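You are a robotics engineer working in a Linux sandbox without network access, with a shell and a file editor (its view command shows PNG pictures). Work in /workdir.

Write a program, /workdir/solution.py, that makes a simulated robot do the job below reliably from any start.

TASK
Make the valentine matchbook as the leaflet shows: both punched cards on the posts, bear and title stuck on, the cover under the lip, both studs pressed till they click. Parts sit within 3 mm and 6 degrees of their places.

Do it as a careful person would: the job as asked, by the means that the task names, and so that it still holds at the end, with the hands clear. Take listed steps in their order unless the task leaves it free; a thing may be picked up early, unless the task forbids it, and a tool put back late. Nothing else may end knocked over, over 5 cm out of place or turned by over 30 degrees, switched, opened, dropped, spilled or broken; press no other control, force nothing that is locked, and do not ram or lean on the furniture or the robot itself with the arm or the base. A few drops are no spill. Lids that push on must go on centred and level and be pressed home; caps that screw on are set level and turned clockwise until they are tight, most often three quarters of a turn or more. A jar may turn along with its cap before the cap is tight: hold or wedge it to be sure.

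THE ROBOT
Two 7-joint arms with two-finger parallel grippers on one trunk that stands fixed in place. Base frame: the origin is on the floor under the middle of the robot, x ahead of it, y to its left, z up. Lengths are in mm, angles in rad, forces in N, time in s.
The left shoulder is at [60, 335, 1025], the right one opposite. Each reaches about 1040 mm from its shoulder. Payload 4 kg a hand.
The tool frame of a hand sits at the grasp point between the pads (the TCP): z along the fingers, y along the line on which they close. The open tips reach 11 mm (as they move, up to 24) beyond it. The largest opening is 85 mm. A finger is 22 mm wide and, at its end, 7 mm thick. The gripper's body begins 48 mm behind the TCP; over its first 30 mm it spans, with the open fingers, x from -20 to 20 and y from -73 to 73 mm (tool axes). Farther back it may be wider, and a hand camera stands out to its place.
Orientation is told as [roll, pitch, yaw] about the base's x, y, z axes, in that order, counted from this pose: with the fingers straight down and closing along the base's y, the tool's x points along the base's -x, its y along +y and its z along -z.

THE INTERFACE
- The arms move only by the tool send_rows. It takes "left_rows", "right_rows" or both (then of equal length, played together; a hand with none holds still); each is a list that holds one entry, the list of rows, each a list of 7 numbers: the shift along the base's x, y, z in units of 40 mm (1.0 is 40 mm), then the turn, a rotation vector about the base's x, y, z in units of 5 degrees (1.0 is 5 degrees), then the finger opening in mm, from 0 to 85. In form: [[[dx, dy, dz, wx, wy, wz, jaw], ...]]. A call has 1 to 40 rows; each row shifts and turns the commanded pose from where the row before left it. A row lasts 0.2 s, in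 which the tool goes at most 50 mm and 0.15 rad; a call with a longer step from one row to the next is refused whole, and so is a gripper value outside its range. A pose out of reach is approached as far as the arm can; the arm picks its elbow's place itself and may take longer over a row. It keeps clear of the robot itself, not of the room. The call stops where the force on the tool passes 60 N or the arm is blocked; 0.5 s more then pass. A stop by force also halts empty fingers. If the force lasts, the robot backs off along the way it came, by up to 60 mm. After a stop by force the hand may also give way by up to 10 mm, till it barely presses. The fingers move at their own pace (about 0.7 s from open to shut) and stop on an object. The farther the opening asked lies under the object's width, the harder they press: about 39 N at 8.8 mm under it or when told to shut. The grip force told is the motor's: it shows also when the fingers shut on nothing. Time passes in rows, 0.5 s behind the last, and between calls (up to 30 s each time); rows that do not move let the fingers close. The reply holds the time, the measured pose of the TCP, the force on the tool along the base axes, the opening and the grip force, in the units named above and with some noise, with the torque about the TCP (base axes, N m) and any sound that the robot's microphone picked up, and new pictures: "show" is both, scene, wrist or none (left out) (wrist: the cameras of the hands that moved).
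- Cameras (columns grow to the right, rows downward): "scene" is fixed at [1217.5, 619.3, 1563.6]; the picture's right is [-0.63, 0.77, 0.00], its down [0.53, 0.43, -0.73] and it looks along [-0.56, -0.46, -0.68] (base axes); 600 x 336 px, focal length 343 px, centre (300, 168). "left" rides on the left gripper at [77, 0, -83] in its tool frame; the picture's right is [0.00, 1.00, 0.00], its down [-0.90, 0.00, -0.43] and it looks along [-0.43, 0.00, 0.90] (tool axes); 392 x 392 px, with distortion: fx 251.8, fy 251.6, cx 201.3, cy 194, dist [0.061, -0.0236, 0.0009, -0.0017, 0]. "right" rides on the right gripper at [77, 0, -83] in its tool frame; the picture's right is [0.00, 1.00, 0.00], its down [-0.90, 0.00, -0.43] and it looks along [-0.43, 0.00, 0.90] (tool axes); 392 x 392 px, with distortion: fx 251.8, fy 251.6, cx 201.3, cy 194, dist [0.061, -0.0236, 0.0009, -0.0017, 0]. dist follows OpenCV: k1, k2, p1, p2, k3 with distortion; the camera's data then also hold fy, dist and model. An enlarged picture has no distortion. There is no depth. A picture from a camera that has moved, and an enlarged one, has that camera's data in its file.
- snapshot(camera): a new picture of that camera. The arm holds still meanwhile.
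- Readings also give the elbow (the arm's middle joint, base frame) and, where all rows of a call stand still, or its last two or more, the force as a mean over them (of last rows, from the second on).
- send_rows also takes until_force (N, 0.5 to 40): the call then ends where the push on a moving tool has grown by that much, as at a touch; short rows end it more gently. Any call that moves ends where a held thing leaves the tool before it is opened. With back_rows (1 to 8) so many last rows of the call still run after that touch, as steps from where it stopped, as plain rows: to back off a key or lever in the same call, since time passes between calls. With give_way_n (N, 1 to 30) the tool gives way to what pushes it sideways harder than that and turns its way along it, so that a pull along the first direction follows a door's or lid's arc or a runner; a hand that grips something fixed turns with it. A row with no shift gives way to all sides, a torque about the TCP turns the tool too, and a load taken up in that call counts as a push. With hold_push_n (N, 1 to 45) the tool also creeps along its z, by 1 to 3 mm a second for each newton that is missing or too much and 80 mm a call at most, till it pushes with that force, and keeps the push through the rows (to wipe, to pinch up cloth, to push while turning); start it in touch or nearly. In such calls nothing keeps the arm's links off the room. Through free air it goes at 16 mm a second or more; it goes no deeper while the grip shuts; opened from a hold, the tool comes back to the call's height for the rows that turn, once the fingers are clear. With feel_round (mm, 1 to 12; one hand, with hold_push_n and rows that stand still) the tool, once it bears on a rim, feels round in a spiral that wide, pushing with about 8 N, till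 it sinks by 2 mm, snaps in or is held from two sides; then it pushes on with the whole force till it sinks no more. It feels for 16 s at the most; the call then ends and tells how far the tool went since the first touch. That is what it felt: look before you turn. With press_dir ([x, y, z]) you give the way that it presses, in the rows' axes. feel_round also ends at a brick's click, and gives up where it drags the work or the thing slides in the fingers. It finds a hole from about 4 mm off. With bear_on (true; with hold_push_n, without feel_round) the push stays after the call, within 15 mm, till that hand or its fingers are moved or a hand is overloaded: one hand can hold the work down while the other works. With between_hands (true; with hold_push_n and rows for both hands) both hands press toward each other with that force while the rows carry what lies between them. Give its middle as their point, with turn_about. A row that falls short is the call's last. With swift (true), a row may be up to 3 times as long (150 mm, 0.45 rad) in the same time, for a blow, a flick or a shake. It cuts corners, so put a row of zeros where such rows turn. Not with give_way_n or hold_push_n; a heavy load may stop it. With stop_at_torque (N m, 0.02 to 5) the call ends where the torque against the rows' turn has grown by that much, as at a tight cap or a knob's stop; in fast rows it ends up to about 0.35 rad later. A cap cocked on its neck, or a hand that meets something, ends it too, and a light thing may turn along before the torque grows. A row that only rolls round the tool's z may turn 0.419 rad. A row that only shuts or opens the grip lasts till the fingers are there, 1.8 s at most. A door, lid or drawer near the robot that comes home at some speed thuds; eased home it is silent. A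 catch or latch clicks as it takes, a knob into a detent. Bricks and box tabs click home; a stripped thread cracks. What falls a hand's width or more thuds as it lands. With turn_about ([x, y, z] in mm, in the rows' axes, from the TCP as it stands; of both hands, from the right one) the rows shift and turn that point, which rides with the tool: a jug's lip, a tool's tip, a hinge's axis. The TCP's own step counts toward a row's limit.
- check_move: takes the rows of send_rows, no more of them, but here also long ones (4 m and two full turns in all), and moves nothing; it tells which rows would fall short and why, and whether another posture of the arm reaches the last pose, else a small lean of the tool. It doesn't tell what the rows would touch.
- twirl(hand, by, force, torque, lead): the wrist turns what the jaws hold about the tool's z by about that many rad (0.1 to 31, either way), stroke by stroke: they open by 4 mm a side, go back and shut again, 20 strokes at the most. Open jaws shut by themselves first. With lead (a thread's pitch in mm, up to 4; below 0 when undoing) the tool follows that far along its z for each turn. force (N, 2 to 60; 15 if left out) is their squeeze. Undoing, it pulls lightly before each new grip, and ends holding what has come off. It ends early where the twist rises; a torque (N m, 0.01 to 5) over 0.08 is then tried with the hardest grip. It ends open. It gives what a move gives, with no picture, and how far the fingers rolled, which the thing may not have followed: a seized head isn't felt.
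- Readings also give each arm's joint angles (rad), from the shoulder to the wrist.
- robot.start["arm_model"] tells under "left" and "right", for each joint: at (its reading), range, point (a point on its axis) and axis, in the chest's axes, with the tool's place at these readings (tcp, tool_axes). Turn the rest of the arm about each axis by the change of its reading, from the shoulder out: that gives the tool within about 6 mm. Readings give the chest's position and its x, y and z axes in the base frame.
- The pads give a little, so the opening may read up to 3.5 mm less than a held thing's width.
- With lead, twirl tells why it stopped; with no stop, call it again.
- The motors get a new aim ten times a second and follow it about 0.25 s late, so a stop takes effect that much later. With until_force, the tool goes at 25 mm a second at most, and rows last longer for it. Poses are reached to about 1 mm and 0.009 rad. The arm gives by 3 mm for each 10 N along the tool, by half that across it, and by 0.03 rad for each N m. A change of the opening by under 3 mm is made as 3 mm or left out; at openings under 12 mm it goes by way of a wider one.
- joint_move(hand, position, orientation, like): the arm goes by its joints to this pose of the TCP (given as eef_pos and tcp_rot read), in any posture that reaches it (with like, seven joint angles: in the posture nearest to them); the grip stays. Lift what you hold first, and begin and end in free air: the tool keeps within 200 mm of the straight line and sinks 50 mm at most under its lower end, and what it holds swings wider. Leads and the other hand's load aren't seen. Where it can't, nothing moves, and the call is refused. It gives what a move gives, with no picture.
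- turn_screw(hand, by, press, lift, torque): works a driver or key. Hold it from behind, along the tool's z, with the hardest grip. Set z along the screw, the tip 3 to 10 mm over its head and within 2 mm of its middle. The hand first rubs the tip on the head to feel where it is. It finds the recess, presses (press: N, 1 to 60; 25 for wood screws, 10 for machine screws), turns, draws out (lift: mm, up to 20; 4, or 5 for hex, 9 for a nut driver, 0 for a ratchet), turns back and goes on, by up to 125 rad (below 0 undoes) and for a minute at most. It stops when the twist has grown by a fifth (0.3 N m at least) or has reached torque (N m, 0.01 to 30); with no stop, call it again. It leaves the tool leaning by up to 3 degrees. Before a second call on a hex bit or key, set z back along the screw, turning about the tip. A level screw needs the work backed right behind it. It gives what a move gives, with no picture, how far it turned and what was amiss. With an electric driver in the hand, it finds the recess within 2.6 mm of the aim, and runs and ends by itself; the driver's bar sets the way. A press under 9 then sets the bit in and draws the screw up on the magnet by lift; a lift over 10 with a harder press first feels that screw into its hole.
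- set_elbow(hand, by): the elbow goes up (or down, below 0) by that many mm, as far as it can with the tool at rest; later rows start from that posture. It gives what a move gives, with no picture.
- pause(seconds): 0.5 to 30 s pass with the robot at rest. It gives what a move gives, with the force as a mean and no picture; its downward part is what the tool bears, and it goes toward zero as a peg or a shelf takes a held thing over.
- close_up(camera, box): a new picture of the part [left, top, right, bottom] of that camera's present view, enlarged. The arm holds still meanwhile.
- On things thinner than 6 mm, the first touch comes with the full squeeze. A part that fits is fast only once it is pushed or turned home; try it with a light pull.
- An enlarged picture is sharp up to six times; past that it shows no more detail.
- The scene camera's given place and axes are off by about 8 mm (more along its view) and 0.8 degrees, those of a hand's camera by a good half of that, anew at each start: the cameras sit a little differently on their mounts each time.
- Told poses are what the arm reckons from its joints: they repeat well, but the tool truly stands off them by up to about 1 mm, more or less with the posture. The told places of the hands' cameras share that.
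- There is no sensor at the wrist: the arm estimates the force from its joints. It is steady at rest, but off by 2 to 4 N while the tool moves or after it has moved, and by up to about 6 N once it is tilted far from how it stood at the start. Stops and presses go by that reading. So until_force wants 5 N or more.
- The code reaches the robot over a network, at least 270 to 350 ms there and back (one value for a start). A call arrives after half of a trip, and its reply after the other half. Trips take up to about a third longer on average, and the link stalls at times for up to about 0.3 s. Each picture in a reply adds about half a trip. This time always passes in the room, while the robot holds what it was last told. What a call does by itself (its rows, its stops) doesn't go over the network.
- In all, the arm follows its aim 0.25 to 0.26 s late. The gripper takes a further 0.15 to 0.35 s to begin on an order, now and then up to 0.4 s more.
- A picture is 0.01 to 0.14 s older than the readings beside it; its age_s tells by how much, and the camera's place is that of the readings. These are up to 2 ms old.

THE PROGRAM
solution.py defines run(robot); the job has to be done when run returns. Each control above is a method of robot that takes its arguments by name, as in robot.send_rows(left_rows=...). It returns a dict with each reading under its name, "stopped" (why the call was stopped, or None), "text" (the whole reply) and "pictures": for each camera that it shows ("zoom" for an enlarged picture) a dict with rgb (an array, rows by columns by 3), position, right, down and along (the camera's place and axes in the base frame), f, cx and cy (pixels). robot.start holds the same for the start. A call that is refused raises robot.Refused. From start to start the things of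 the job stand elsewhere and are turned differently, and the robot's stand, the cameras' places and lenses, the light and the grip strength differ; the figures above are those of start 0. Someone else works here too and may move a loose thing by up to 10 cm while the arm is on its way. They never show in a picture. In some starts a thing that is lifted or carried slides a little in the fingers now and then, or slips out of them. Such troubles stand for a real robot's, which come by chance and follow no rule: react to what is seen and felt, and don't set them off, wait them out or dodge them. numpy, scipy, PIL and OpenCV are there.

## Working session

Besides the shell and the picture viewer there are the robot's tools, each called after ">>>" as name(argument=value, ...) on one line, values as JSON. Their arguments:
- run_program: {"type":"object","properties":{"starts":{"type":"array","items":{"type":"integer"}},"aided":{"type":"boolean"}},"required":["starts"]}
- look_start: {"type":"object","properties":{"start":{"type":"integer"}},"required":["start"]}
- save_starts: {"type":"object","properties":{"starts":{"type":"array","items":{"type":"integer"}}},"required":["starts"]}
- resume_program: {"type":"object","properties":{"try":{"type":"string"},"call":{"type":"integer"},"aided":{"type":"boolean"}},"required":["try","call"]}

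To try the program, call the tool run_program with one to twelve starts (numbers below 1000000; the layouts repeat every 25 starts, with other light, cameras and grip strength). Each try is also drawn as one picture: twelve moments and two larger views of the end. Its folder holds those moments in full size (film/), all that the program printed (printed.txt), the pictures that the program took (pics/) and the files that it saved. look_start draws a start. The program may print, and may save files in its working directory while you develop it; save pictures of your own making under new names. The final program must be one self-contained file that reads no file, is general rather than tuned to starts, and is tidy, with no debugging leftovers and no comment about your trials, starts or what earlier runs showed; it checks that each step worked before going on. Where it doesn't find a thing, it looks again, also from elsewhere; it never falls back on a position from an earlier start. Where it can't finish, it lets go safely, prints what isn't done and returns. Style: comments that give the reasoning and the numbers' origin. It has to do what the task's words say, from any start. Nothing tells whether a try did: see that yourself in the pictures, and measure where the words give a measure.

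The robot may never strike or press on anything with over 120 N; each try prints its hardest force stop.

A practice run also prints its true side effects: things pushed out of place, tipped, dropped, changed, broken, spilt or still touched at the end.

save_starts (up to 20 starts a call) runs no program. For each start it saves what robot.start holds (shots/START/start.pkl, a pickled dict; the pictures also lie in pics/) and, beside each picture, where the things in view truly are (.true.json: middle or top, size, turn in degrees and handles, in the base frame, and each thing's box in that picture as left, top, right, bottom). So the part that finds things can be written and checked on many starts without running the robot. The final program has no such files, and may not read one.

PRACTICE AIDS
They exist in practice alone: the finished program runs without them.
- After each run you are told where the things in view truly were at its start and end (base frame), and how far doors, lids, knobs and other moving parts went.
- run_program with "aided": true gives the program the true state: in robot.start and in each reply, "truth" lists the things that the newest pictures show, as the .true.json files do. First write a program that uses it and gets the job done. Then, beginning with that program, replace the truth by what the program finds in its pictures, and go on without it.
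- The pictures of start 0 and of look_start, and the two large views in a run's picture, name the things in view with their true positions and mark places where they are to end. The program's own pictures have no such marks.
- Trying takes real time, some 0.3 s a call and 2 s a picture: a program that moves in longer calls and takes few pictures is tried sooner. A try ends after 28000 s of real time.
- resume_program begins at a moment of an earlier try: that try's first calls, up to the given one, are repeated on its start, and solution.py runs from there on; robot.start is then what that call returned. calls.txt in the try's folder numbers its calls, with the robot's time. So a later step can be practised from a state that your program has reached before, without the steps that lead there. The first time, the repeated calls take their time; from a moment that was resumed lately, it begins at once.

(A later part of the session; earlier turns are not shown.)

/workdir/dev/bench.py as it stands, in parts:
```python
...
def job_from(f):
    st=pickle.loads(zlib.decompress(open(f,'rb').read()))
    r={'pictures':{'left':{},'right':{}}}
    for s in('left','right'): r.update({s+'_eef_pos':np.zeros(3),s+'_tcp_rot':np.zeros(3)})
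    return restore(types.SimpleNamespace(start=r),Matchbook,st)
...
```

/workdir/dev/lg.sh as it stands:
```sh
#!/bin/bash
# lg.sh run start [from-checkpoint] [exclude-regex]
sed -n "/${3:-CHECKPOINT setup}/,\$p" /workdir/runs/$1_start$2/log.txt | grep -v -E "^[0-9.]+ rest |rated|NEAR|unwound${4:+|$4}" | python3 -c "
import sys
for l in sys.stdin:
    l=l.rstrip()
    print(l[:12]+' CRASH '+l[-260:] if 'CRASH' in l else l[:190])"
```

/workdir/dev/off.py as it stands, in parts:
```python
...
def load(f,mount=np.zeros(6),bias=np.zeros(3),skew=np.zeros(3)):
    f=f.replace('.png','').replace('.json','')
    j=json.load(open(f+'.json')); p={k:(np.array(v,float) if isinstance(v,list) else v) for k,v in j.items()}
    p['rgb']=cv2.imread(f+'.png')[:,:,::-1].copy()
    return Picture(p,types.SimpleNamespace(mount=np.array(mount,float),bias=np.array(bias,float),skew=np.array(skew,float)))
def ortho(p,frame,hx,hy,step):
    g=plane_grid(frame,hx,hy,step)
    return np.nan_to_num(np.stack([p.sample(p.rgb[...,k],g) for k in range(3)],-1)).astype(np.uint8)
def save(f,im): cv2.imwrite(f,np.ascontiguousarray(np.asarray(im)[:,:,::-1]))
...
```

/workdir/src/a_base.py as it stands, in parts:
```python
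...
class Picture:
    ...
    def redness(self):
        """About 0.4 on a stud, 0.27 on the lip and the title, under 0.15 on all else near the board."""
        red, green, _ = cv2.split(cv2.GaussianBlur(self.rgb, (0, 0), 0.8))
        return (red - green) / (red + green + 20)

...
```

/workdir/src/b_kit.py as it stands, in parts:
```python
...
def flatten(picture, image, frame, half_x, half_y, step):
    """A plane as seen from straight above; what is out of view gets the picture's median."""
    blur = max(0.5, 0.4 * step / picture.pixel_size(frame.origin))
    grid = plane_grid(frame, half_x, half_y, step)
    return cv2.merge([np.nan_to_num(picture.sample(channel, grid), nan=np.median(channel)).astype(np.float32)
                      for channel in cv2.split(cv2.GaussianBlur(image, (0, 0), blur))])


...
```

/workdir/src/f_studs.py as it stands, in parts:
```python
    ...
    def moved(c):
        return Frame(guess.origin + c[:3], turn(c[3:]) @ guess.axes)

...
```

>>> run_program(starts=[36,2,5,9,12,19], aided=true)

```text
start 36: the program ran to its end; ended at 386 s after 198 calls; force stops 0; side effects: none; picture: runs/049_start36/film.png
truly, at the start (base frame, mm): blue punched card middle [725.0, 105.0, 771.0], turned 178.0 degrees; pink punched card middle [725.0, -325.0, 771.0], turned -178.0 degrees; padded bear sticker middle [630.0, 88.0, 771.0], turned 180.0 degrees; padded title sticker middle [630.0, -345.0, 771.0], turned 180.0 degrees; red press stud middle [769.0, -140.0, 766.0], turned 17.0 degrees; red press stud middle [609.0, -65.0, 766.0], turned -20.0 degrees; matchbook wrap front cover middle [690.0, -183.0, 768.0], turned to -0.0 degrees (shut 90.0, open 0.0); matchbook leaflet middle [663.0, 400.0, 883.0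], turned -93.0 degrees; matchbook wrap spine middle [690.0, -136.0, 768.0], turned to -0.0 degrees (shut 90.0, open 0.0); matchbook wrap middle [690.0, -80.0, 768.0], turned 180.0 degrees; grey project board middle [685.0, -110.0, 760.0], turned -90.0 degrees; matchbook wrap foot fold middle [690.0, -24.0, 768.0], turned to 0.0 degrees (shut 90.0, open 0.0); matchbook wrap lip middle [690.0, -9.0, 768.0], turned to 0.0 degrees (shut 90.0, open 0.0)
truly, at the end (base frame, mm): blue punched card middle [725.0, 105.0, 771.0], turned 178.0 degrees; pink punched card middle [725.0, -325.0, 771.0], turned -178.0 degrees; padded bear sticker middle [630.0, 88.0, 771.0], turned 180.0 degrees; padded title sticker middle [630.0, -345.0, 771.0], turned 180.0 degrees; red press stud middle [736.0, -223.0, 765.0], turned -12.0 degrees; red press stud middle [615.0, -240.0, 770.0], turned 89.0 degrees; matchbook leaflet middle [663.0, 400.0, 883.0], turned -93.0 degrees
truly, parts that move: matchbook wrap front cover turns from 90 (shut) to 0 (open) degrees: -0 at the start, -0 to -0 on the way, -0 at the end; matchbook wrap spine turns from 90 (shut) to 0 (open) degrees: -0 at the start, -0 to 0.2 on the way, 0.2 at the end; matchbook wrap foot fold turns from 90 (shut) to 0 (open) degrees: 0 at the start, 0 to 0.1 on the way, 0.1 at the end; matchbook wrap lip turns from 90 (shut) to 0 (open) degrees: 0 at the start, 0 to 0 on the way, 0 at the end
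trouble: forced drop parked 0.60
trouble: no stud is to be seen where one should be
trouble: no stud is to be seen where one should be
trouble: no stud is to be seen where one should be
trouble: no hand can take the stud as it lies
trouble: no stud is to be seen where one should be
trouble: no hand can take the stud as it lies
trouble: no stud is to be seen where one should be
trouble: no hand can take the stud as it lies
trouble: no stud is to be seen where one should be
trouble: no hand can take the stud as it lies
trouble: no stud is to be seen where one should be
trouble: no hand can take the stud as it lies
stopped: the studs cannot be found or stood up
not done: standing the studs up
not done: threading the blue card
not done: threading the pink card
not done: sticking the bear on
not done: folding cover and lip
not done: pressing the first stud in
not done: pressing the second stud in
not done: sticking the title on

start 2: the program ran to its end; ended at 1844 s after 907 calls; force stops 0; side effects: none; picture: runs/049_start2/film.png
truly, at the start (base frame, mm): blue punched card middle [725.0, 155.0, 771.0], turned 178.0 degrees; pink punched card middle [725.0, -275.0, 771.0], turned -178.0 degrees; padded bear sticker middle [630.0, 138.0, 771.0], turned 180.0 degrees; padded title sticker middle [630.0, -295.0, 771.0], turned 180.0 degrees; red press stud middle [571.0, -313.0, 758.0], turned -37.0 degrees; red press stud middle [774.0, -146.0, 766.0], turned -28.0 degrees; matchbook wrap front cover middle [690.0, -133.0, 768.0], turned to -0.0 degrees (shut 90.0, open 0.0); matchbook wrap spine middle [690.0, -86.0, 768.0], turned to -0.0 degrees (shut 90.0, open 0.0); grey project board middle [685.0, -60.0, 760.0], turned -90.0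 degrees; matchbook wrap middle [690.0, -30.0, 768.0], turned 180.0 degrees; matchbook wrap foot fold middle [690.0, 26.0, 768.0], turned to 0.0 degrees (shut 90.0, open 0.0); matchbook wrap lip middle [690.0, 41.0, 768.0], turned to 0.0 degrees (shut 90.0, open 0.0)
truly, at the end (base frame, mm): blue punched card middle [692.0, -25.0, 770.0], turned 179.0 degrees; pink punched card middle [692.0, -25.0, 771.0], turned 179.0 degrees; padded bear sticker middle [692.0, -35.0, 773.0], turned 179.0 degrees; padded title sticker middle [631.0, -295.0, 771.0], turned 180.0 degrees; red press stud middle [572.0, -82.0, 757.0], turned 1.0 degrees; matchbook leaflet middle [668.0, 481.0, 883.0], turned -88.0 degrees
truly, parts that move: matchbook wrap front cover turns from 90 (shut) to 0 (open) degrees: -0 at the start, -0.2 to 96.5 on the way, 92.5 at the end; matchbook wrap spine turns from 90 (shut) to 0 (open) degrees: -0 at the start, -1.9 to 118.9 on the way, 87 at the end; matchbook wrap foot fold turns from 90 (shut) to 0 (open) degrees: 0 at the start, 0 to 109.3 on the way, 101.3 at the end; matchbook wrap lip turns from 90 (shut) to 0 (open) degrees: 0 at the start, -0.1 to 88.7 on the way, 76.5 at the end
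d as it lies
trouble: no hand can take the stud as it lies
trouble: no stud is to be seen where one should be
trouble: no hand can take the stud as it lies
trouble: no hand can take the stud as it lies
trouble: no hand can take the stud as it lies
trouble: no hand can take the stud as it lies
trouble: no stud is to be seen where one should be
trouble: no hand can take the stud as it lies
trouble: no hand can take the stud as it lies
trouble: no stud is to be seen where one should be
trouble: no hand can take the stud as it lies
trouble: no hand can take the stud as it lies
trouble: the studs cannot be found or stood up
trouble: no hand can take the stud as it lies
trouble: no hand can take the stud as it lies
trouble: no hand can take the stud as it lies
trouble: no hand can take the stud as it lies
trouble: no stud is to be seen where one should be
trouble: no hand can take the stud as it lies
trouble: no hand can take the stud as it lies
trouble: the studs cannot be found or stood up
trouble: no hand can take the stud as it lies
trouble: no hand can take the stud as it lies
trouble: no hand can take the stud as it lies
trouble: no hand can take the stud as it lies
trouble: no hand can take the stud as it lies
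trouble: no hand can take the stud as it lies
trouble: no hand can take the stud as it lies
trouble: no hand can take the stud as it lies
trouble: no hand can take the stud as it lies
trouble: the studs cannot be found or stood up
trouble: no hand can take the stud as it lies
trouble: no hand can take the stud as it lies
trouble: no stud is to be seen where one should be
trouble: no hand can take the stud as it lies
trouble: no hand can take the stud as it lies
trouble: no hand can take the stud as it lies
trouble: no hand can take the stud as it lies
trouble: no hand can take the stud as it lies
trouble: no stud is to be seen where one should be
trouble: no hand can take the stud as it lies
trouble: no hand can take the stud as it lies
trouble: the studs cannot be found or stood up
trouble: no hand can take the stud as it lies
trouble: no hand can take the stud as it lies
trouble: no hand can take the stud as it lies
trouble: no stud is to be seen where one should be
trouble: no hand can take the stud as it lies
trouble: no hand can take the stud as it lies
trouble: no hand can take the stud as it lies
trouble: the studs cannot be found or stood up
stopped: gave up after 6 tries
not done: pressing the second stud in
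not done: sticking the title on

start 5: the program ran to its end; ended at 1829 s after 867 calls; force stops 0; side effects: mb stud0 on the floor; picture: runs/049_start5/film.png
truly, at the start (base frame, mm): blue punched card middle [675.0, 105.0, 771.0], turned 178.0 degrees; pink punched card middle [675.0, -325.0, 771.0], turned -178.0 degrees; padded bear sticker middle [580.0, 88.0, 771.0], turned 180.0 degrees; padded title sticker middle [580.0, -345.0, 771.0], turned 180.0 degrees; red press stud middle [562.0, -80.0, 766.0], turned -27.0 degrees; red press stud middle [588.0, -216.0, 766.0], turned -161.0 degrees; matchbook leaflet middle [636.0, 398.0, 883.0], turned -97.0 degrees; matchbook wrap front cover middle [640.0, -183.0, 768.0], turned to -0.0 degrees (shut 90.0, open 0.0); matchbook wrap lip middle [640.0, -9.0, 768.0], turned to 0.0 degrees (shut 90.0, open 0.0); matchbook wrap spine middle [640.0, -136.0, 768.0], turned to -0.0 degrees (shut 90.0, open 0.0); matchbook wrap foot fold middle [640.0, -24.0, 768.0], turned to 0.0 degrees (shut 90.0, open 0.0); grey project board middle [635.0, -110.0, 760.0], turned -90.0 degrees; matchbook wrap middle [640.0, -80.0, 768.0], turned 180.0 degrees; pink library card middle [835.0, 285.0, 750.0], turned -86.0 degrees
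truly, at the end (base frame, mm): blue punched card middle [641.0, -76.0, 770.0], turned 180.0 degrees; padded bear sticker middle [641.0, -85.0, 773.0], turned 179.0 degrees; padded title sticker middle [580.0, -345.0, 771.0], turned 180.0 degrees; red press stud middle [301.0, -186.0, 7.0], turned -134.0 degrees; red press stud middle [660.0, -35.0, 780.0], turned -100.0 degrees; matchbook leaflet middle [636.0, 398.0, 883.0], turned -97.0 degrees
truly, parts that move: matchbook wrap front cover turns from 90 (shut) to 0 (open) degrees: -0 at the start, -0 to 97.1 on the way, 93.8 at the end; matchbook wrap lip turns from 90 (shut) to 0 (open) degrees: 0 at the start, 0 to 83.7 on the way, 75.9 at the end; matchbook wrap spine turns from 90 (shut) to 0 (open) degrees: -0 at the start, -2.4 to 118.4 on the way, 85.6 at the end; matchbook wrap foot fold turns from 90 (shut) to 0 (open) degrees: 0 at the start, 0 to 115.1 on the way, 101.7 at the end
d is to be seen where one should be
trouble: no hand can take the stud as it lies
trouble: no stud is to be seen where one should be
trouble: no stud is to be seen where one should be
trouble: the studs cannot be found or stood up
trouble: the red thing is not a stud
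trouble: no stud is to be seen where one should be
trouble: no hand can take the stud as it lies
trouble: no stud is to be seen where one should be
trouble: no hand can take the stud as it lies
trouble: no stud is to be seen where one should be
trouble: no hand can take the stud as it lies
trouble: no stud is to be seen where one should be
trouble: the red thing is not a stud
trouble: no stud is to be seen where one should be
trouble: the red thing is not a stud
trouble: no stud is to be seen where one should be
trouble: the studs cannot be found or stood up
trouble: the red thing is not a stud
trouble: no stud is to be seen where one should be
trouble: the red thing is not a stud
trouble: no stud is to be seen where one should be
trouble: no stud is to be seen where one should be
trouble: the red thing is not a stud
trouble: no stud is to be seen where one should be
trouble: no stud is to be seen where one should be
trouble: no stud is to be seen where one should be
trouble: the studs cannot be found or stood up
trouble: no hand can take the stud as it lies
trouble: no stud is to be seen where one should be
trouble: no stud is to be seen where one should be
trouble: the red thing is not a stud
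trouble: no stud is to be seen where one should be
trouble: no hand can take the stud as it lies
trouble: no stud is to be seen where one should be
trouble: no stud is to be seen where one should be
trouble: no hand can take the stud as it lies
trouble: no stud is to be seen where one should be
trouble: the studs cannot be found or stood up
trouble: the red thing is not a stud
trouble: no stud is to be seen where one should be
trouble: no stud is to be seen where one should be
trouble: no hand can take the stud as it lies
trouble: no stud is to be seen where one should be
trouble: no hand can take the stud as it lies
trouble: no stud is to be seen where one should be
trouble: no hand can take the stud as it lies
trouble: no stud is to be seen where one should be
trouble: no hand can take the stud as it lies
trouble: no stud is to be seen where one should be
trouble: the studs cannot be found or stood up
stopped: gave up after 6 tries
not done: pressing the second stud in
not done: sticking the title on

start 9: the program ran to its end; ended at 370 s after 171 calls; force stops 0; side effects: none; picture: runs/049_start9/film.png
truly, at the start (base frame, mm): blue punched card middle [725.0, 155.0, 771.0], turned 178.0 degrees; pink punched card middle [725.0, -275.0, 771.0], turned -178.0 degrees; padded bear sticker middle [630.0, 138.0, 771.0], turned 180.0 degrees; padded title sticker middle [630.0, -295.0, 771.0], turned 180.0 degrees; red press stud middle [575.0, -262.0, 758.0], turned 89.0 degrees; red press stud middle [576.0, 52.0, 758.0], turned -87.0 degrees; matchbook wrap lip middle [690.0, 41.0, 768.0], turned to 0.0 degrees (shut 90.0, open 0.0); matchbook wrap foot fold middle [690.0, 26.0, 768.0], turned to 0.0 degrees (shut 90.0, open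 0.0); matchbook wrap middle [690.0, -30.0, 768.0], turned 180.0 degrees; matchbook leaflet middle [677.0, 492.0, 883.0], turned -91.0 degrees; grey project board middle [685.0, -60.0, 760.0], turned -90.0 degrees; matchbook wrap spine middle [690.0, -86.0, 768.0], turned to -0.0 degrees (shut 90.0, open 0.0); matchbook wrap front cover middle [690.0, -133.0, 768.0], turned to -0.0 degrees (shut 90.0, open 0.0)
truly, at the end (base frame, mm): blue punched card middle [725.0, 155.0, 771.0], turned 178.0 degrees; pink punched card middle [725.0, -275.0, 771.0], turned -178.0 degrees; padded bear sticker middle [630.0, 138.0, 771.0], turned 180.0 degrees; padded title sticker middle [630.0, -295.0, 771.0], turned 180.0 degrees; red press stud middle [634.0, -174.0, 766.0], turned -135.0 degrees; matchbook leaflet middle [677.0, 492.0, 883.0], turned -91.0 degrees
truly, parts that move: matchbook wrap lip turns from 90 (shut) to 0 (open) degrees: 0 at the start, 0 to 0 on the way, 0 at the end; matchbook wrap foot fold turns from 90 (shut) to 0 (open) degrees: 0 at the start, 0 to 0.1 on the way, 0.1 at the end; matchbook wrap spine turns from 90 (shut) to 0 (open) degrees: -0 at the start, -0 to 0.1 on the way, 0.1 at the end; matchbook wrap front cover turns from 90 (shut) to 0 (open) degrees: -0 at the start, -0 to -0 on the way, -0 at the end
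trouble: forced drop parked 0.79
trouble: no stud is to be seen where one should be
trouble: no hand can take the stud as it lies
trouble: no stud is to be seen where one should be
trouble: no hand can take the stud as it lies
trouble: no stud is to be seen where one should be
trouble: no hand can take the stud as it lies
trouble: no hand can take the stud as it lies
trouble: no stud is to be seen where one should be
trouble: no hand can take the stud as it lies
trouble: no stud is to be seen where one should be
stopped: the studs cannot be found or stood up
not done: standing the studs up
not done: threading the blue card
not done: threading the pink card
not done: sticking the bear on
not done: folding cover and lip
not done: pressing the first stud in
not done: pressing the second stud in
not done: sticking the title on

start 12: the program ran to its end; ended at 2447 s after 1172 calls; force stops 0; side effects: none; picture: runs/049_start12/film.png
truly, at the start (base frame, mm): blue punched card middle [725.0, 155.0, 771.0], turned 178.0 degrees; pink punched card middle [725.0, -275.0, 771.0], turned -178.0 degrees; padded bear sticker middle [630.0, 138.0, 771.0], turned 180.0 degrees; padded title sticker middle [630.0, -295.0, 771.0], turned 180.0 degrees; red press stud middle [634.0, -9.0, 766.0], turned 163.0 degrees; red press stud middle [758.0, -90.0, 766.0], turned 4.0 degrees; matchbook wrap spine middle [690.0, -86.0, 768.0], turned to -0.0 degrees (shut 90.0, open 0.0); matchbook wrap front cover middle [690.0, -133.0, 768.0], turned to -0.0 degrees (shut 90.0, open 0.0); matchbook wrap middle [690.0, -30.0, 768.0], turned 180.0 degrees; grey project board middle [685.0, -60.0, 760.0], turned -90.0 degrees; matchbook wrap foot fold middle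 [690.0, 26.0, 768.0], turned to 0.0 degrees (shut 90.0, open 0.0); matchbook wrap lip middle [690.0, 41.0, 768.0], turned to 0.0 degrees (shut 90.0, open 0.0)
truly, at the end (base frame, mm): blue punched card middle [691.0, -27.0, 770.0], turned 179.0 degrees; padded bear sticker middle [691.0, -36.0, 773.0], turned 178.0 degrees; padded title sticker middle [631.0, -295.0, 771.0], turned 180.0 degrees; red press stud middle [680.0, -27.0, 784.0], turned 74.0 degrees; matchbook leaflet middle [675.0, 463.0, 883.0], turned -95.0 degrees
truly, parts that move: matchbook wrap spine turns from 90 (shut) to 0 (open) degrees: -0 at the start, -1.9 to 118.2 on the way, 88.7 at the end; matchbook wrap front cover turns from 90 (shut) to 0 (open) degrees: -0 at the start, -0 to 95.7 on the way, 90.8 at the end; matchbook wrap foot fold turns from 90 (shut) to 0 (open) degrees: 0 at the start, -0.2 to 117.1 on the way, 100.7 at the end; matchbook wrap lip turns from 90 (shut) to 0 (open) degrees: 0 at the start, -0.6 to 88.7 on the way, 77.1 at the end
s not a stud
trouble: no stud is to be seen where one should be
trouble: the red thing is not a stud
trouble: the red thing is not a stud
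trouble: no stud is to be seen where one should be
trouble: no stud is to be seen where one should be
trouble: the red thing is not a stud
trouble: the red thing is not a stud
trouble: no stud is to be seen where one should be
trouble: the red thing is not a stud
trouble: the red thing is not a stud
trouble: no stud is to be seen where one should be
trouble: the red thing is not a stud
trouble: the red thing is not a stud
trouble: no stud is to be seen where one should be
trouble: no stud is to be seen where one should be
trouble: the studs cannot be found or stood up
trouble: the red thing is not a stud
trouble: the red thing is not a stud
trouble: no stud is to be seen where one should be
trouble: the red thing is not a stud
trouble: the red thing is not a stud
trouble: no stud is to be seen where one should be
trouble: the red thing is not a stud
trouble: the red thing is not a stud
trouble: no stud is to be seen where one should be
trouble: the red thing is not a stud
trouble: the red thing is not a stud
trouble: no stud is to be seen where one should be
trouble: the red thing is not a stud
trouble: the red thing is not a stud
trouble: no stud is to be seen where one should be
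trouble: the red thing is not a stud
trouble: the red thing is not a stud
trouble: no stud is to be seen where one should be
trouble: the studs cannot be found or stood up
trouble: the red thing is not a stud
trouble: no hand can take the stud as it lies
trouble: the red thing is not a stud
trouble: no stud is to be seen where one should be
trouble: the red thing is not a stud
trouble: the red thing is not a stud
trouble: no stud is to be seen where one should be
trouble: the red thing is not a stud
trouble: the red thing is not a stud
trouble: no stud is to be seen where one should be
trouble: the red thing is not a stud
trouble: the red thing is not a stud
trouble: no stud is to be seen where one should be
trouble: no hand can take the stud as it lies
trouble: the red thing is not a stud
trouble: the red thing is not a stud
trouble: no stud is to be seen where one should be
trouble: the red thing is not a stud
trouble: the red thing is not a stud
trouble: no stud is to be seen where one should be
trouble: the studs cannot be found or stood up
stopped: gave up after 6 tries
not done: pressing the second stud in
not done: sticking the title on

start 19: the program ran to its end; ended at 1073 s after 543 calls; force stops 0; side effects: none; picture: runs/049_start19/film.png
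truly, at the start (base frame, mm): blue punched card middle [725.0, 255.0, 771.0], turned 178.0 degrees; pink punched card middle [725.0, -175.0, 771.0], turned -178.0 degrees; padded bear sticker middle [630.0, 238.0, 771.0], turned 180.0 degrees; padded title sticker middle [630.0, -195.0, 771.0], turned 180.0 degrees; red press stud middle [671.0, -92.0, 766.0], turned -107.0 degrees; red press stud middle [632.0, -2.0, 766.0], turned 155.0 degrees; matchbook wrap front cover middle [690.0, -33.0, 768.0], turned to -0.0 degrees (shut 90.0, open 0.0); matchbook wrap spine middle [690.0, 14.0, 768.0], turned to -0.0 degrees (shut 90.0, open 0.0); grey project board middle [685.0, 40.0, 760.0], turned -90.0 degrees; matchbook wrap middle [690.0, 70.0, 768.0], turned 180.0 degrees; matchbook wrap foot fold middle [690.0, 126.0, 768.0], turned to 0.0 degrees (shut 90.0, open 0.0); matchbook wrap lip middle [690.0, 141.0, 768.0], turned to 0.0 degrees (shut 90.0, open 0.0); matchbook leaflet middle [671.0, 596.0, 883.0], turned -86.0 degrees; floral card scrap middle [886.0, -104.0, 756.0], turned -92.0 degrees
truly, at the end (base frame, mm): blue punched card middle [693.0, 75.0, 770.0], turned -180.0 degrees; pink punched card middle [691.0, 64.0, 771.0], turned -180.0 degrees; padded bear sticker middle [690.0, 83.0, 773.0], turned 179.0 degrees; padded title sticker middle [630.0, -195.0, 771.0], turned 180.0 degrees; red press stud middle [615.0, -90.0, 770.0], turned -105.0 degrees; red press stud middle [615.0, -135.0, 770.0], turned 42.0 degrees; matchbook leaflet middle [671.0, 596.0, 883.0], turned -86.0 degrees
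truly, parts that move: matchbook wrap front cover turns from 90 (shut) to 0 (open) degrees: -0 at the start, -0.1 to 139.6 on the way, 129.5 at the end; matchbook wrap spine turns from 90 (shut) to 0 (open) degrees: -0 at the start, -1.2 to 119.4 on the way, 32.4 at the end; matchbook wrap foot fold turns from 90 (shut) to 0 (open) degrees: 0 at the start, 0 to 1.7 on the way, 1 at the end; matchbook wrap lip turns from 90 (shut) to 0 (open) degrees: 0 at the start, -0.1 to 0 on the way, -0.1 at the end
trouble: forced drop parked 0.51
trouble: no stud is to be seen where one should be
trouble: forced drop bear 0.76
trouble: forced drop stud1 0.33
trouble: the red lip does not lie over the post and the cover
trouble: no stud is to be seen where one should be
trouble: the red lip does not lie over the post and the cover
trouble: the red lip does not lie over the post and the cover
trouble: the red lip does not lie over the post and the cover
trouble: the red lip does not lie over the post and the cover
stopped: gave up after 6 tries
not done: pressing the first stud in
not done: pressing the second stud in
not done: sticking the title on
```

```bash
cd /workdir; for s in 36 9; do echo == $s; dev/lg.sh 049 $s "CHECKPOINT parts" "see stud|held stud|holder <" | head -24 | cut -c1-230; done; echo == 19; dev/lg.sh 049 19 "CHECKPOINT pink" "card <|see stud" | head -60 | cut -c1-220
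```

```text
== 36
111.6 CHECKPOINT parts
120.5 strays [-79.66, 15.03, -2.0] [80.67, -59.91, -2.0] [-75.54, -267.39, -2.0]
130.2 stud [-80.98, 14.5, 0.0] [-0.0, 0.0, 1.0] error 0.14 ground -11.80
130.2 plan right [36.0, -0.13, -90.21] [36.0, -0.13, -90.21] [-75.0, -160.0, 5.5]
145.4 TROUBLE forced drop parked 0.60
145.4    TRUE red press stud:[636, -212, 766] y-170.0 t180 | red press stud:[769, -140, 766] y17.0 t0
151.7 TROUBLE no stud is to be seen where one should be
151.7    TRUE red press stud:[636, -212, 766] y-170.0 t180 | red press stud:[737, -223, 765] y-12.0 t90
157.9 TROUBLE no stud is to be seen where one should be
157.9    TRUE red press stud:[636, -212, 766] y-170.0 t180 | red press stud:[736, -223, 765] y-12.0 t90
169.7 strays [-53.68, -132.53, -2.0] [-75.68, -267.29, -2.0] [46.08, -145.6, -2.0]
180.0 stud [-52.79, -132.14, -5.7] [0.0, 0.0, -1.0] error 0.17 ground -10.93
180.0 plan right [29.81, -52.07, -150.21] [-30.0, 0.11, -90.21] [-72.0, -70.0, -4.0]
214.2 stud [-72.04, -69.18, -4.0] [-0.01, -1.0, 0.0] error 0.17 ground -12.02
214.2 plan right [59.99, -0.8, -90.77] [-25.93, 15.09, -120.21] [-75.0, -160.0, 5.5]
233.5    TRUE red press stud:[602, -260, 780] y89.0 t0
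245.5 in holder 5.67 [-0.1, -1.5, 3.9]
251.0    TRUE red press stud:[615, -240, 770] y89.0 t0
259.9 stud [-74.17, -159.62, 4.3] [-0.0, 0.0, 1.0] error 0.17 ground -7.56
264.9 TROUBLE no stud is to be seen where one should be
264.9    TRUE red press stud:[615, -240, 770] y89.0 t0
274.9 stud [46.04, -144.93, -4.0] [-0.22, -0.98, 0.0] error 0.34 ground -11.63
274.9 TROUBLE no hand can take the stud as it lies
274.9    TRUE red press stud:[615, -240, 770] y89.0 t0 | red press stud:[736, -223, 765] y-12.0 t90
== 9
113.0 CHECKPOINT parts
123.0 strays [-114.61, 83.14, -2.0] [-116.1, -229.89, -2.0] [-75.79, -267.78, -2.0]
133.7 stud [-113.74, 82.37, -8.0] [0.0, 0.0, 1.0] error 0.14 ground -18.84
133.7 plan right [9.28, -34.78, -165.06] [36.0, -0.04, -90.06] [-75.0, -160.0, 5.5]
152.9 TROUBLE forced drop parked 0.79
152.9    TRUE red press stud:[634, -174, 766] y-135.0 t180
164.2 stud [-114.62, -231.51, -8.0] [0.0, 0.0, 1.0] error 0.16 ground -18.76
164.2 plan right [9.28, -34.78, -165.06] [36.0, -0.04, -90.06] [-75.0, -160.0, 5.5]
185.6    TRUE red press stud:[615, -215, 780] y164.0 t1 | red press stud:[634, -174, 766] y-135.0 t180
196.5 in holder 3.61 [-2.1, 0.1, 4.8]
202.2    TRUE red press stud:[615, -190, 770] y164.0 t0 | red press stud:[634, -174, 766] y-135.0 t180
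211.2 stud [-74.25, -159.2, 4.3] [0.0, 0.0, 1.0] error 0.19 ground -7.07
216.2 TROUBLE no stud is to be seen where one should be
216.2    TRUE red press stud:[615, -190, 770] y164.0 t0 | red press stud:[634, -174, 766] y-135.0 t180
228.4 strays [-56.12, -143.65, -2.0] [-75.52, -266.9, -2.0]
238.9 stud [-56.05, -143.36, -5.7] [-0.0, -0.0, -1.0] error 0.17 ground -10.65
238.9 TROUBLE no hand can take the stud as it lies
238.9    TRUE red press stud:[615, -190, 770] y164.0 t0 | red press stud:[634, -174, 766] y-135.0 t180
246.7 TROUBLE no stud is to be seen where one should be
246.7    TRUE red press stud:[615, -190, 770] y164.0 t0 | red press stud:[634, -174, 766] y-135.0 t180
259.4 strays [-56.67, -143.75, -2.0] [-75.63, -266.98, -2.0]
269.6 stud [-55.88, -143.27, -5.7] [-0.0, -0.0, -1.0] error 0.18 ground -11.09
269.6 TROUBLE no hand can take the stud as it lies
269.6    TRUE red press stud:[615, -190, 770] y164.0 t0 | red press stud:[634, -174, 766] y-135.0 t180
== 19
431.8 CHECKPOINT pink
434.5 book coarse <[-2.84, -0.71, 0.0] y0.23 t0.0> 0.93
434.5 book <[-0.85, 0.84, 0.43] y0.25 t0.0> 198
434.5    TRUE wrap foot fold:0.1 | wrap front cover:-0.0 | wrap lip:-0.0 | wrap spine:0.3 | wrap:[689, 71, 768] y-180.0 t0
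434.5 misplaced bear <[-59.3, 175.65, -0.54] y0.33 t0.0>
439.0 locate bear <[-60.87, 168.74, 4.26] y0.57 t0.0> 0.94
448.0 gripped right [0.0, -8.0, 0.0] 3.60 24.40 18.40 [-0.48, -0.21, 0.6] [1.0, -2.4, -0.5]
453.6 TROUBLE forced drop bear 0.76
453.6    TRUE bear sticker:[689, 116, 773] y179.0 t0 | blue card:[690, 73, 770] y-180.0 t0 | pink card:[689, 73, 771] y180.0 t0 | title sticker:[630, -195, 771] y180.0 t0
458.5 book coarse <[-2.85, 0.84, 0.0] y0.25 t0.0> 0.91
458.5 book <[-0.83, 1.13, 0.31] y0.23 t0.0> 198
458.5    TRUE wrap foot fold:0.1 | wrap front cover:-0.0 | wrap lip:-0.0 | wrap spine:0.3 | wrap:[689, 71, 768] y-180.0 t0
461.6 book coarse <[-2.83, 1.12, 0.0] y0.23 t0.0> 0.92
461.6 book <[-0.98, 1.0, 0.43] y0.23 t0.0> 198
461.6    TRUE wrap foot fold:0.1 | wrap front cover:-0.0 | wrap lip:-0.0 | wrap spine:0.3 | wrap:[689, 71, 768] y-180.0 t0
466.1 found bear <[-57.8, 161.82, 3.4] y5.07 t0.0> [0.0, 0.0, 0.0] 0.21 0.17
466.1    TRUE bear sticker:[689, 116, 773] y179.0 t0
480.3 spotted bear [18.0, 250.0] 0.37 [0.0, 46.0] 0.70 [-76.0, -158.0] 0.39 [-60.0, -264.0] 0.47
484.8 found bear <[-1.0, 46.5, 4.8] y0.00 t0.0> [0.0, 0.0, 0.0] 0.75 0.93
484.8    TRUE bear sticker:[689, 116, 773] y179.0 t0
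484.8 misplaced bear <[0.15, 53.0, 0.0] y-0.23 t0.0>
490.5 locate bear <[-1.0, 47.0, 4.8] y0.00 t0.0> 0.92
498.8 gripped right [0.0, -8.0, 0.0] 2.60 24.40 17.00 [0.12, -0.12, 1.17] [2.4, -0.4, 3.0]
502.1 book <[-0.44, 2.04, 0.16] y0.28 t0.0> 87
513.6 lowered [0.23, 0.18, 1.82] [0.6, -2.3, 0.0]
529.4 pinned [0.15, 16.96, -0.96] [1.7, 3.3, 1.8] [0.8, -2.3, -4.6]
537.1 pressed [0.15, 16.96, -1.1] [0.8, 3.7, 4.8]
549.6 book coarse <[-2.44, 2.03, 0.0] y0.28 t0.0> 0.91
549.6 book <[-0.66, 1.97, 0.4] y0.28 t0.0> 198
549.6    TRUE wrap foot fold:0.2 | wrap front cover:-0.1 | wrap lip:-0.0 | wrap spine:0.2 | wrap:[690, 72, 768] y-180.0 t0
549.6 misplaced bear <[-0.0, 0.5, 0.0] y0.00 t0.0>
549.6 CHECKPOINT bear
549.6    TRUE bear sticker:[690, 65, 773] y180.0 t0 | blue card:[690, 74, 770] y-180.0 t0 | pink card:[691, 21, 771] y-179.0 t0
560.4 strays [-75.09, -267.14, -2.0]
586.8 book <[-0.23, 2.04, 0.21] y0.32 t0.0> 165
639.5 cover held [0.61, 5.9, 5.15] [1.6, -1.8, 11.1]
639.5    HINGE cover down spine 52.2 cover 125.6 foot 1.6 lip -0.1 | [690.0, 74.0, 768.0] y180.0 t0
639.5 CHECKPOINT cover
643.8 book <[-0.27, 6.94, -0.42] y-0.27 t0.0> 60
643.8 cover check 0.14
688.9 lip held [-20.83, 45.05, 1.93] [0.2, 5.1, 4.0]
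688.9    HINGE lip down spine 37.4 cover 138.2 foot 1.4 lip -0.1 | [690.0, 74.0, 768.0] y180.0 t0
693.4 CHECKPOINT folded
709.6 TROUBLE forced drop stud1 0.33
709.6    TRUE red press stud:[616, -90, 770] y-106.0 t0 | red press stud:[651, -20, 766] y4.0 t180
729.3 held stud [0.12, 0.69, -0.0] 0.50
729.3    TRUE red press stud:[652, -20, 766] y4.0 t180 | red press stud:[709, 96, 790] y-106.0 t0
729.3 socket [19.9, 38.1, 6.6] 0.14
729.3 lip check 0.06
729.3 TROUBLE the red lip does not lie over the post and the cover
729.3    TRUE red press stud:[652, -20, 766] y4.0 t180 | red press stud:[709, 96, 790] y-106.0 t0
748.1 strays [-38.75, -90.22, -2.0] [-71.33, -159.33, -2.0]
753.6 TROUBLE no stud is to be seen where one should be
753.6    TRUE red press stud:[616, -89, 770] y-106.0 t0 | red press stud:[621, 19, 766] y2.0 t180
763.9 stud [-73.62, -159.13, 4.3] [-0.0, -0.0, 1.0] error 0.13 ground -7.63
770.8 strays [-69.07, -51.1, -2.0] [-75.18, -266.26, -2.0]
789.9 held stud [0.24, 0.55, -0.0] 0.50
789.9    TRUE red press stud:[621, 19, 766] y2.0 t180 | red press stud:[708, 95, 789] y-106.0 t1
789.9 socket [20.1, 38.1, 6.6] 0.14
789.9 lip check 0.06
```

```bash
cd /workdir; for s in 2 5 12; do echo == $s; grep -A1 -E "forced|slipped" runs/049_start$s/log.txt | grep -v '^--' | cut -c1-200; done; echo; grep -A14 "forced drop stud2" runs/049_start2/log.txt | cut -c1-200;  grep -B4 -A14 "forced drop stud" runs/049_start5/log.txt | cut -c1-200 | tail -40; grep -A22 "forced drop stud2" runs/049_start12/log.txt | cut -c1-200; grep -h -A1 -E "drop bear|slipped" runs/04[3-7]*/log.txt | grep -o -E "bear sticker:[^|]*" | tr '\n' ' '
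```

```text
== 2
149.6 TROUBLE forced drop parked 0.78
149.6    TRUE red press stud:[557, -234, 753] y25.0 t0 | red press stud:[774, -146, 766] y-28.0 t0
419.5 TROUBLE forced drop bear 0.48
419.5    TRUE bear sticker:[689, 72, 766] y180.0 t13 | blue card:[690, -28, 770] y-180.0 t0 | pink card:[689, -28, 771] y180.0 t0 | title sticker:[630, -295, 771] y180.0 t0
670.6 TROUBLE forced drop stud1 0.59
670.6    TRUE red press stud:[616, -191, 770] y-28.0 t0 | red press stud:[626, -111, 765] y160.0 t90
787.5 TROUBLE forced drop stud2 0.46
787.5    TRUE red press stud:[572, -82, 757] y1.0 t90 | red press stud:[711, 16, 780] y-28.0 t0
== 5
148.2 TROUBLE forced drop parked 0.71
148.2    TRUE red press stud:[564, -269, 766] y15.0 t120 | red press stud:[588, -216, 766] y-161.0 t0
362.4 TROUBLE forced drop blue 0.21
362.4    TRUE bear sticker:[580, 88, 771] y180.0 t0 | blue card:[665, 54, 767] y178.0 t10 | pink card:[675, -325, 771] y-178.0 t0 | title sticker:[580, -345, 771] y180.0 t0
691.9 TROUBLE forced drop stud1 0.28
691.9    TRUE red press stud:[566, -240, 770] y-100.0 t0 | red press stud:[576, -210, 765] y-143.0 t90
801.9 TROUBLE forced drop stud2 0.46
801.9    TRUE red press stud:[290, -178, 21] y-3.0 t19 | red press stud:[660, -35, 780] y-100.0 t0
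== 12
152.3 TROUBLE forced drop parked 0.67
152.3    TRUE red press stud:[647, -57, 766] y-74.0 t180 | red press stud:[758, -90, 766] y4.0 t0
456.4 TROUBLE forced drop bear 0.55
456.4    TRUE bear sticker:[691, 51, 770] y180.0 t3 | blue card:[689, -29, 770] y180.0 t0 | pink card:[690, -29, 771] y-180.0 t0
719.1 TROUBLE forced drop stud1 0.83
719.1    TRUE red press stud:[616, -190, 770] y6.0 t0 | red press stud:[681, -28, 783] y74.0 t179

787.5 TROUBLE forced drop stud2 0.46
787.5    TRUE red press stud:[572, -82, 757] y1.0 t90 | red press stud:[711, 16, 780] y-28.0 t0
796.7 rest left [-41.0, 21.0, -43.0, 76.0, 14.0, 88.0, 90.0]
803.3 strays [-119.96, -55.8, -2.0] [33.39, 43.09, -2.0]
813.9 stud [-117.55, -53.56, -12.0] [0.03, -1.0, 0.0] error 0.14 ground -19.11
813.9 TROUBLE no hand can take the stud as it lies
813.9    TRUE red press stud:[572, -82, 757] y1.0 t90 | red press stud:[711, 16, 780] y-28.0 t0
826.0 stud [21.32, 46.08, 14.14] [-0.0, -0.0, 1.0] error 0.42 ground 2.14
826.0 TROUBLE no hand can take the stud as it lies
826.0    TRUE red press stud:[572, -82, 757] y1.0 t90 | red press stud:[711, 16, 780] y-28.0 t0
836.5 strays [33.1, 42.51, -2.0] [-120.12, -56.0, -2.0]
846.7 stud [21.25, 46.14, 14.65] [-0.0, -0.0, 1.0] error 0.49 ground 2.65
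846.7 TROUBLE no hand can take the stud as it lies
846.7    TRUE red press stud:[572, -82, 757] y1.0 t90 | red press stud:[711, 16, 780] y-28.0 t0
859.8 stud [-117.73, -53.86, -12.0] [0.02, -1.0, 0.0] error 0.16 ground -18.36
671.5 lip held [-21.61, 43.92, 5.27] [-1.1, 1.0, 6.7]
671.5    HINGE lip down spine 85.9 cover 95.3 foot 98.6 lip 83.7 | [640.0, -79.0, 768.0] y180.0 t0
675.8 CHECKPOINT folded
680.0 see stud [-0.39, 0.66, 0.0] [0.0, 0.0, -0.0] 0.05
691.9 TROUBLE forced drop stud1 0.28
691.9    TRUE red press stud:[566, -240, 770] y-100.0 t0 | red press stud:[576, -210, 765] y-143.0 t90
696.7 see stud [-0.17, 0.61, 0.0] [0.0, 0.0, 0.0] 0.05
711.6 held stud [-0.14, 0.11, -0.0] 0.50
711.6    TRUE red press stud:[576, -210, 765] y-143.0 t90 | red press stud:[659, -61, 790] y-101.0 t0
711.6 socket [19.6, 44.8, 6.6] 0.14
711.6 lip check 0.29
717.1 over socket [0.51, 0.14, 3.2]
724.5 entered [1.0, 0.37, -1.98] [-2.5, -0.4, 6.2]
732.0    REPLY right heard: snap q [-3.0, 63.0, -29.0, 67.0, -14.0, 47.0, 90.0] tool [661.3, -40.4, 804.6]
732.0 pressed [1.17, 0.97, -2.86] [-3.5, -0.2, 15.3]
738.4    HINGE stud 1 spine 85.9 cover 94.4 foot 101.0 lip 80.9 | [641.0, -79.0, 768.0] y179.0 t0
744.8 CHECKPOINT stud1
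752.3 rest left [-40.0, 20.0, -41.0, 77.0, 13.0, 87.0, 90.0]
759.0 strays [32.82, 42.18, -2.0] [-64.46, -128.49, -2.0] [-74.92, -267.32, -2.0]
--
782.2 stud [-64.59, -127.86, -4.0] [-0.6, 0.8, 0.0] error 0.15 ground -11.11
782.2 plan right [-48.18, -35.76, -233.42] [-25.92, 15.11, -120.24] [-75.0, -160.0, 5.5]
789.2 see stud [0.31, -0.23, -0.0] [-0.0, -0.0, 0.68] 0.15
801.9    REPLY right heard: thud q [67.0, 67.0, 65.0, 89.0, -22.0, 54.0, -10.0] tool [563.9, -219.5, 822.6]
801.9 TROUBLE forced drop stud2 0.46
801.9    TRUE red press stud:[290, -178, 21] y-3.0 t19 | red press stud:[660, -35, 780] y-100.0 t0
808.0 TROUBLE no stud is to be seen where one should be
808.0    TRUE red press stud:[301, -186, 7] y-134.0 t90 | red press stud:[660, -35, 780] y-100.0 t0
820.7 strays [32.12, 41.57, -2.0] [-74.82, -267.45, -2.0]
830.8 TROUBLE the red thing is not a stud
830.8    TRUE red press stud:[301, -186, 7] y-134.0 t90 | red press stud:[660, -35, 780] y-100.0 t0
839.1 TROUBLE no stud is to be seen where one should be
839.1    TRUE red press stud:[301, -186, 7] y-134.0 t90 | red press stud:[660, -35, 780] y-100.0 t0
851.8 strays [32.63, 41.71, -2.0] [-74.99, -267.79, -2.0]
861.9 TROUBLE the red thing is not a stud
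861.9    TRUE red press stud:[301, -186, 7] y-134.0 t90 | red press stud:[660, -35, 780] y-100.0 t0
870.2 TROUBLE no stud is to be seen where one should be
870.2    TRUE red press stud:[301, -186, 7] y-134.0 t90 | red press stud:[660, -35, 780] y-100.0 t0
882.9 strays [32.18, 41.63, -2.0] [-75.14, -267.51, -2.0]
bear sticker:[580, 138, 771] y180.0 t0  bear sticker:[630, 88, 771] y180.0 t0  bear sticker:[689, -85, 773] y-180.0 t0  bear sticker:[587, 117, 769] y-180.0 t22  bear sticker:[580, 138, 771] y180.0 t0  bear sticker:[645, 154, 759] y172.0 t0  bear sticker:[658, 113, 767] y174.0 t14  bear sticker:[668, 85, 773] y175.0 t12  bear sticker:[677, 48, 775] y173.0 t10  bear sticker:[641, 56, 766] y-179.0 t22  bear sticker:[619, -40, 759] y172.0 t0  bear sticker:[651, -62, 767] y180.0 t38  bear sticker:[692, -40, 768] y180.0 t15  bear sticker:[692, -97, 773] y180.0 t0  bear sticker:[693, -138, 773] y-178.0 t0  
```

```bash
cd /workdir; ls runs/049_start12/pics | sed -n '100,112p'; sed -n '100,106p' runs/049_start12/calls.txt; cat runs/049_start12/pics/$(ls runs/049_start12/pics | grep zoom.json | head -1) | tr -d ' \n' | cut -c1-500; grep -A14 "CHECKPOINT stud1" runs/049_start12/log.txt | cut -c1-200
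```

```text
1041_right.png
1043_right.json
1043_right.png
1045_zoom.json
1045_zoom.png
1047_zoom.json
1047_zoom.png
1048_scene.json
1048_scene.png
1051_zoom.json
1051_zoom.png
1053_zoom.json
1053_zoom.png
100 206.8 s close_up
101 210.9 s send_rows
102 211.3 s close_up
103 216.1 s send_rows
104 216.5 s close_up
105 217.1 s snapshot
106 219.5 s send_rows
{"position":[603.2,-78.5,1035.1],"right":[0.1706,0.9853,0.0021],"down":[0.8897,-0.155,0.4295],"along":[0.4235,-0.0714,-0.903],"f":394.4,"cx":158.1,"cy":259.7,"age_s":0.032}
775.7 CHECKPOINT stud1
782.8 rest left [-41.0, 21.0, -43.0, 77.0, 14.0, 88.0, 90.0]
789.7 strays [2.0, 11.69, -2.0] [1.91, -4.05, -2.0] [-74.42, -266.39, -2.0]
800.0 TROUBLE the red thing is not a stud
800.0    TRUE red press stud:[680, -27, 784] y74.0 t179 | red press stud:[710, 14, 780] y6.0 t0
812.4 TROUBLE the red thing is not a stud
812.4    TRUE red press stud:[680, -27, 784] y74.0 t179 | red press stud:[710, 14, 780] y6.0 t0
820.7 TROUBLE no stud is to be seen where one should be
820.7    TRUE red press stud:[680, -27, 784] y74.0 t179 | red press stud:[710, 14, 780] y6.0 t0
833.2 strays [2.1, 11.16, -2.0] [1.7, -4.31, -2.0] [-74.4, -266.6, -2.0]
843.3 TROUBLE the red thing is not a stud
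843.3    TRUE red press stud:[680, -27, 784] y74.0 t179 | red press stud:[710, 14, 780] y6.0 t0
856.0 TROUBLE the red thing is not a stud
856.0    TRUE red press stud:[680, -27, 784] y74.0 t179 | red press stud:[710, 14, 780] y6.0 t0
864.6 TROUBLE no stud is to be seen where one should be
```

```bash
cd /workdir; cat >> dev/bench.py <<'P'
def pics(d,kind,t,n=1,side='right',j=None):
    "the last n pictures of this kind up to time t"
    C=[c.split() for c in open(d+'/calls.txt') if 'close_up' in c or 'snapshot' in c]
    F=sorted([f for f in glob.glob(d+'/pics/*.png') if not f.split('/')[-1].startswith('000_')],key=lambda f:int(f.split('/')[-1].split('_')[0]))
    assert len(F)==len(C),(len(F),len(C))
    a=getattr(j,side)
    return [load(f,a.mount,a.bias,a.skew) for f in [f for f,c in zip(F,C) if float(c[1])<=t+.05 and f.endswith(f'_{kind}.png')][-n:]]
def job_at(d,t):
    return job_from([f for f in sorted(glob.glob(d+'/s*.st')) if float(f.split('/s')[-1].split('_')[0])<=t][-1])
P
cat > /tmp/t.py <<'P'
exec(open('/workdir/dev/bench.py').read())
rows=[]
for d,t,tz in [('049_start12',789.7,800),('049_start2',803.3,826),('049_start5',820.7,830.8),('047_start36',240,247.6)]:
    d='/workdir/runs/'+d; j=job_at(d,t); P=pics(d,'right',t,2,j=j); Z=pics(d,'zoom',tz,2,j=j)
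    ims=[]
    for p in Z:
        ims+= [cv2.resize(p.rgb.astype(np.uint8),(210,210)),cv2.resize(cv2.applyColorMap(np.clip(p.redness()*500,0,255).astype(np.uint8),cv2.COLORMAP_JET)[...,::-1],(210,210))]
    p=P[0 if '36' in d else 1]; pl=j.board.moved((-60,-250,-2) if '36' in d else (0,20,-2))
    ims+=[ortho(p,pl,52.25,52.25,.5),cv2.applyColorMap(np.clip(flatten(p,p.redness(),pl,52.25,52.25,.5)*500,0,255).astype(np.uint8),cv2.COLORMAP_JET)[...,::-1]]
    rows.append(np.hstack(ims))
save('/tmp/m.png',np.vstack(rows))
P
python3 /tmp/t.py
```

```text
(no output)
```

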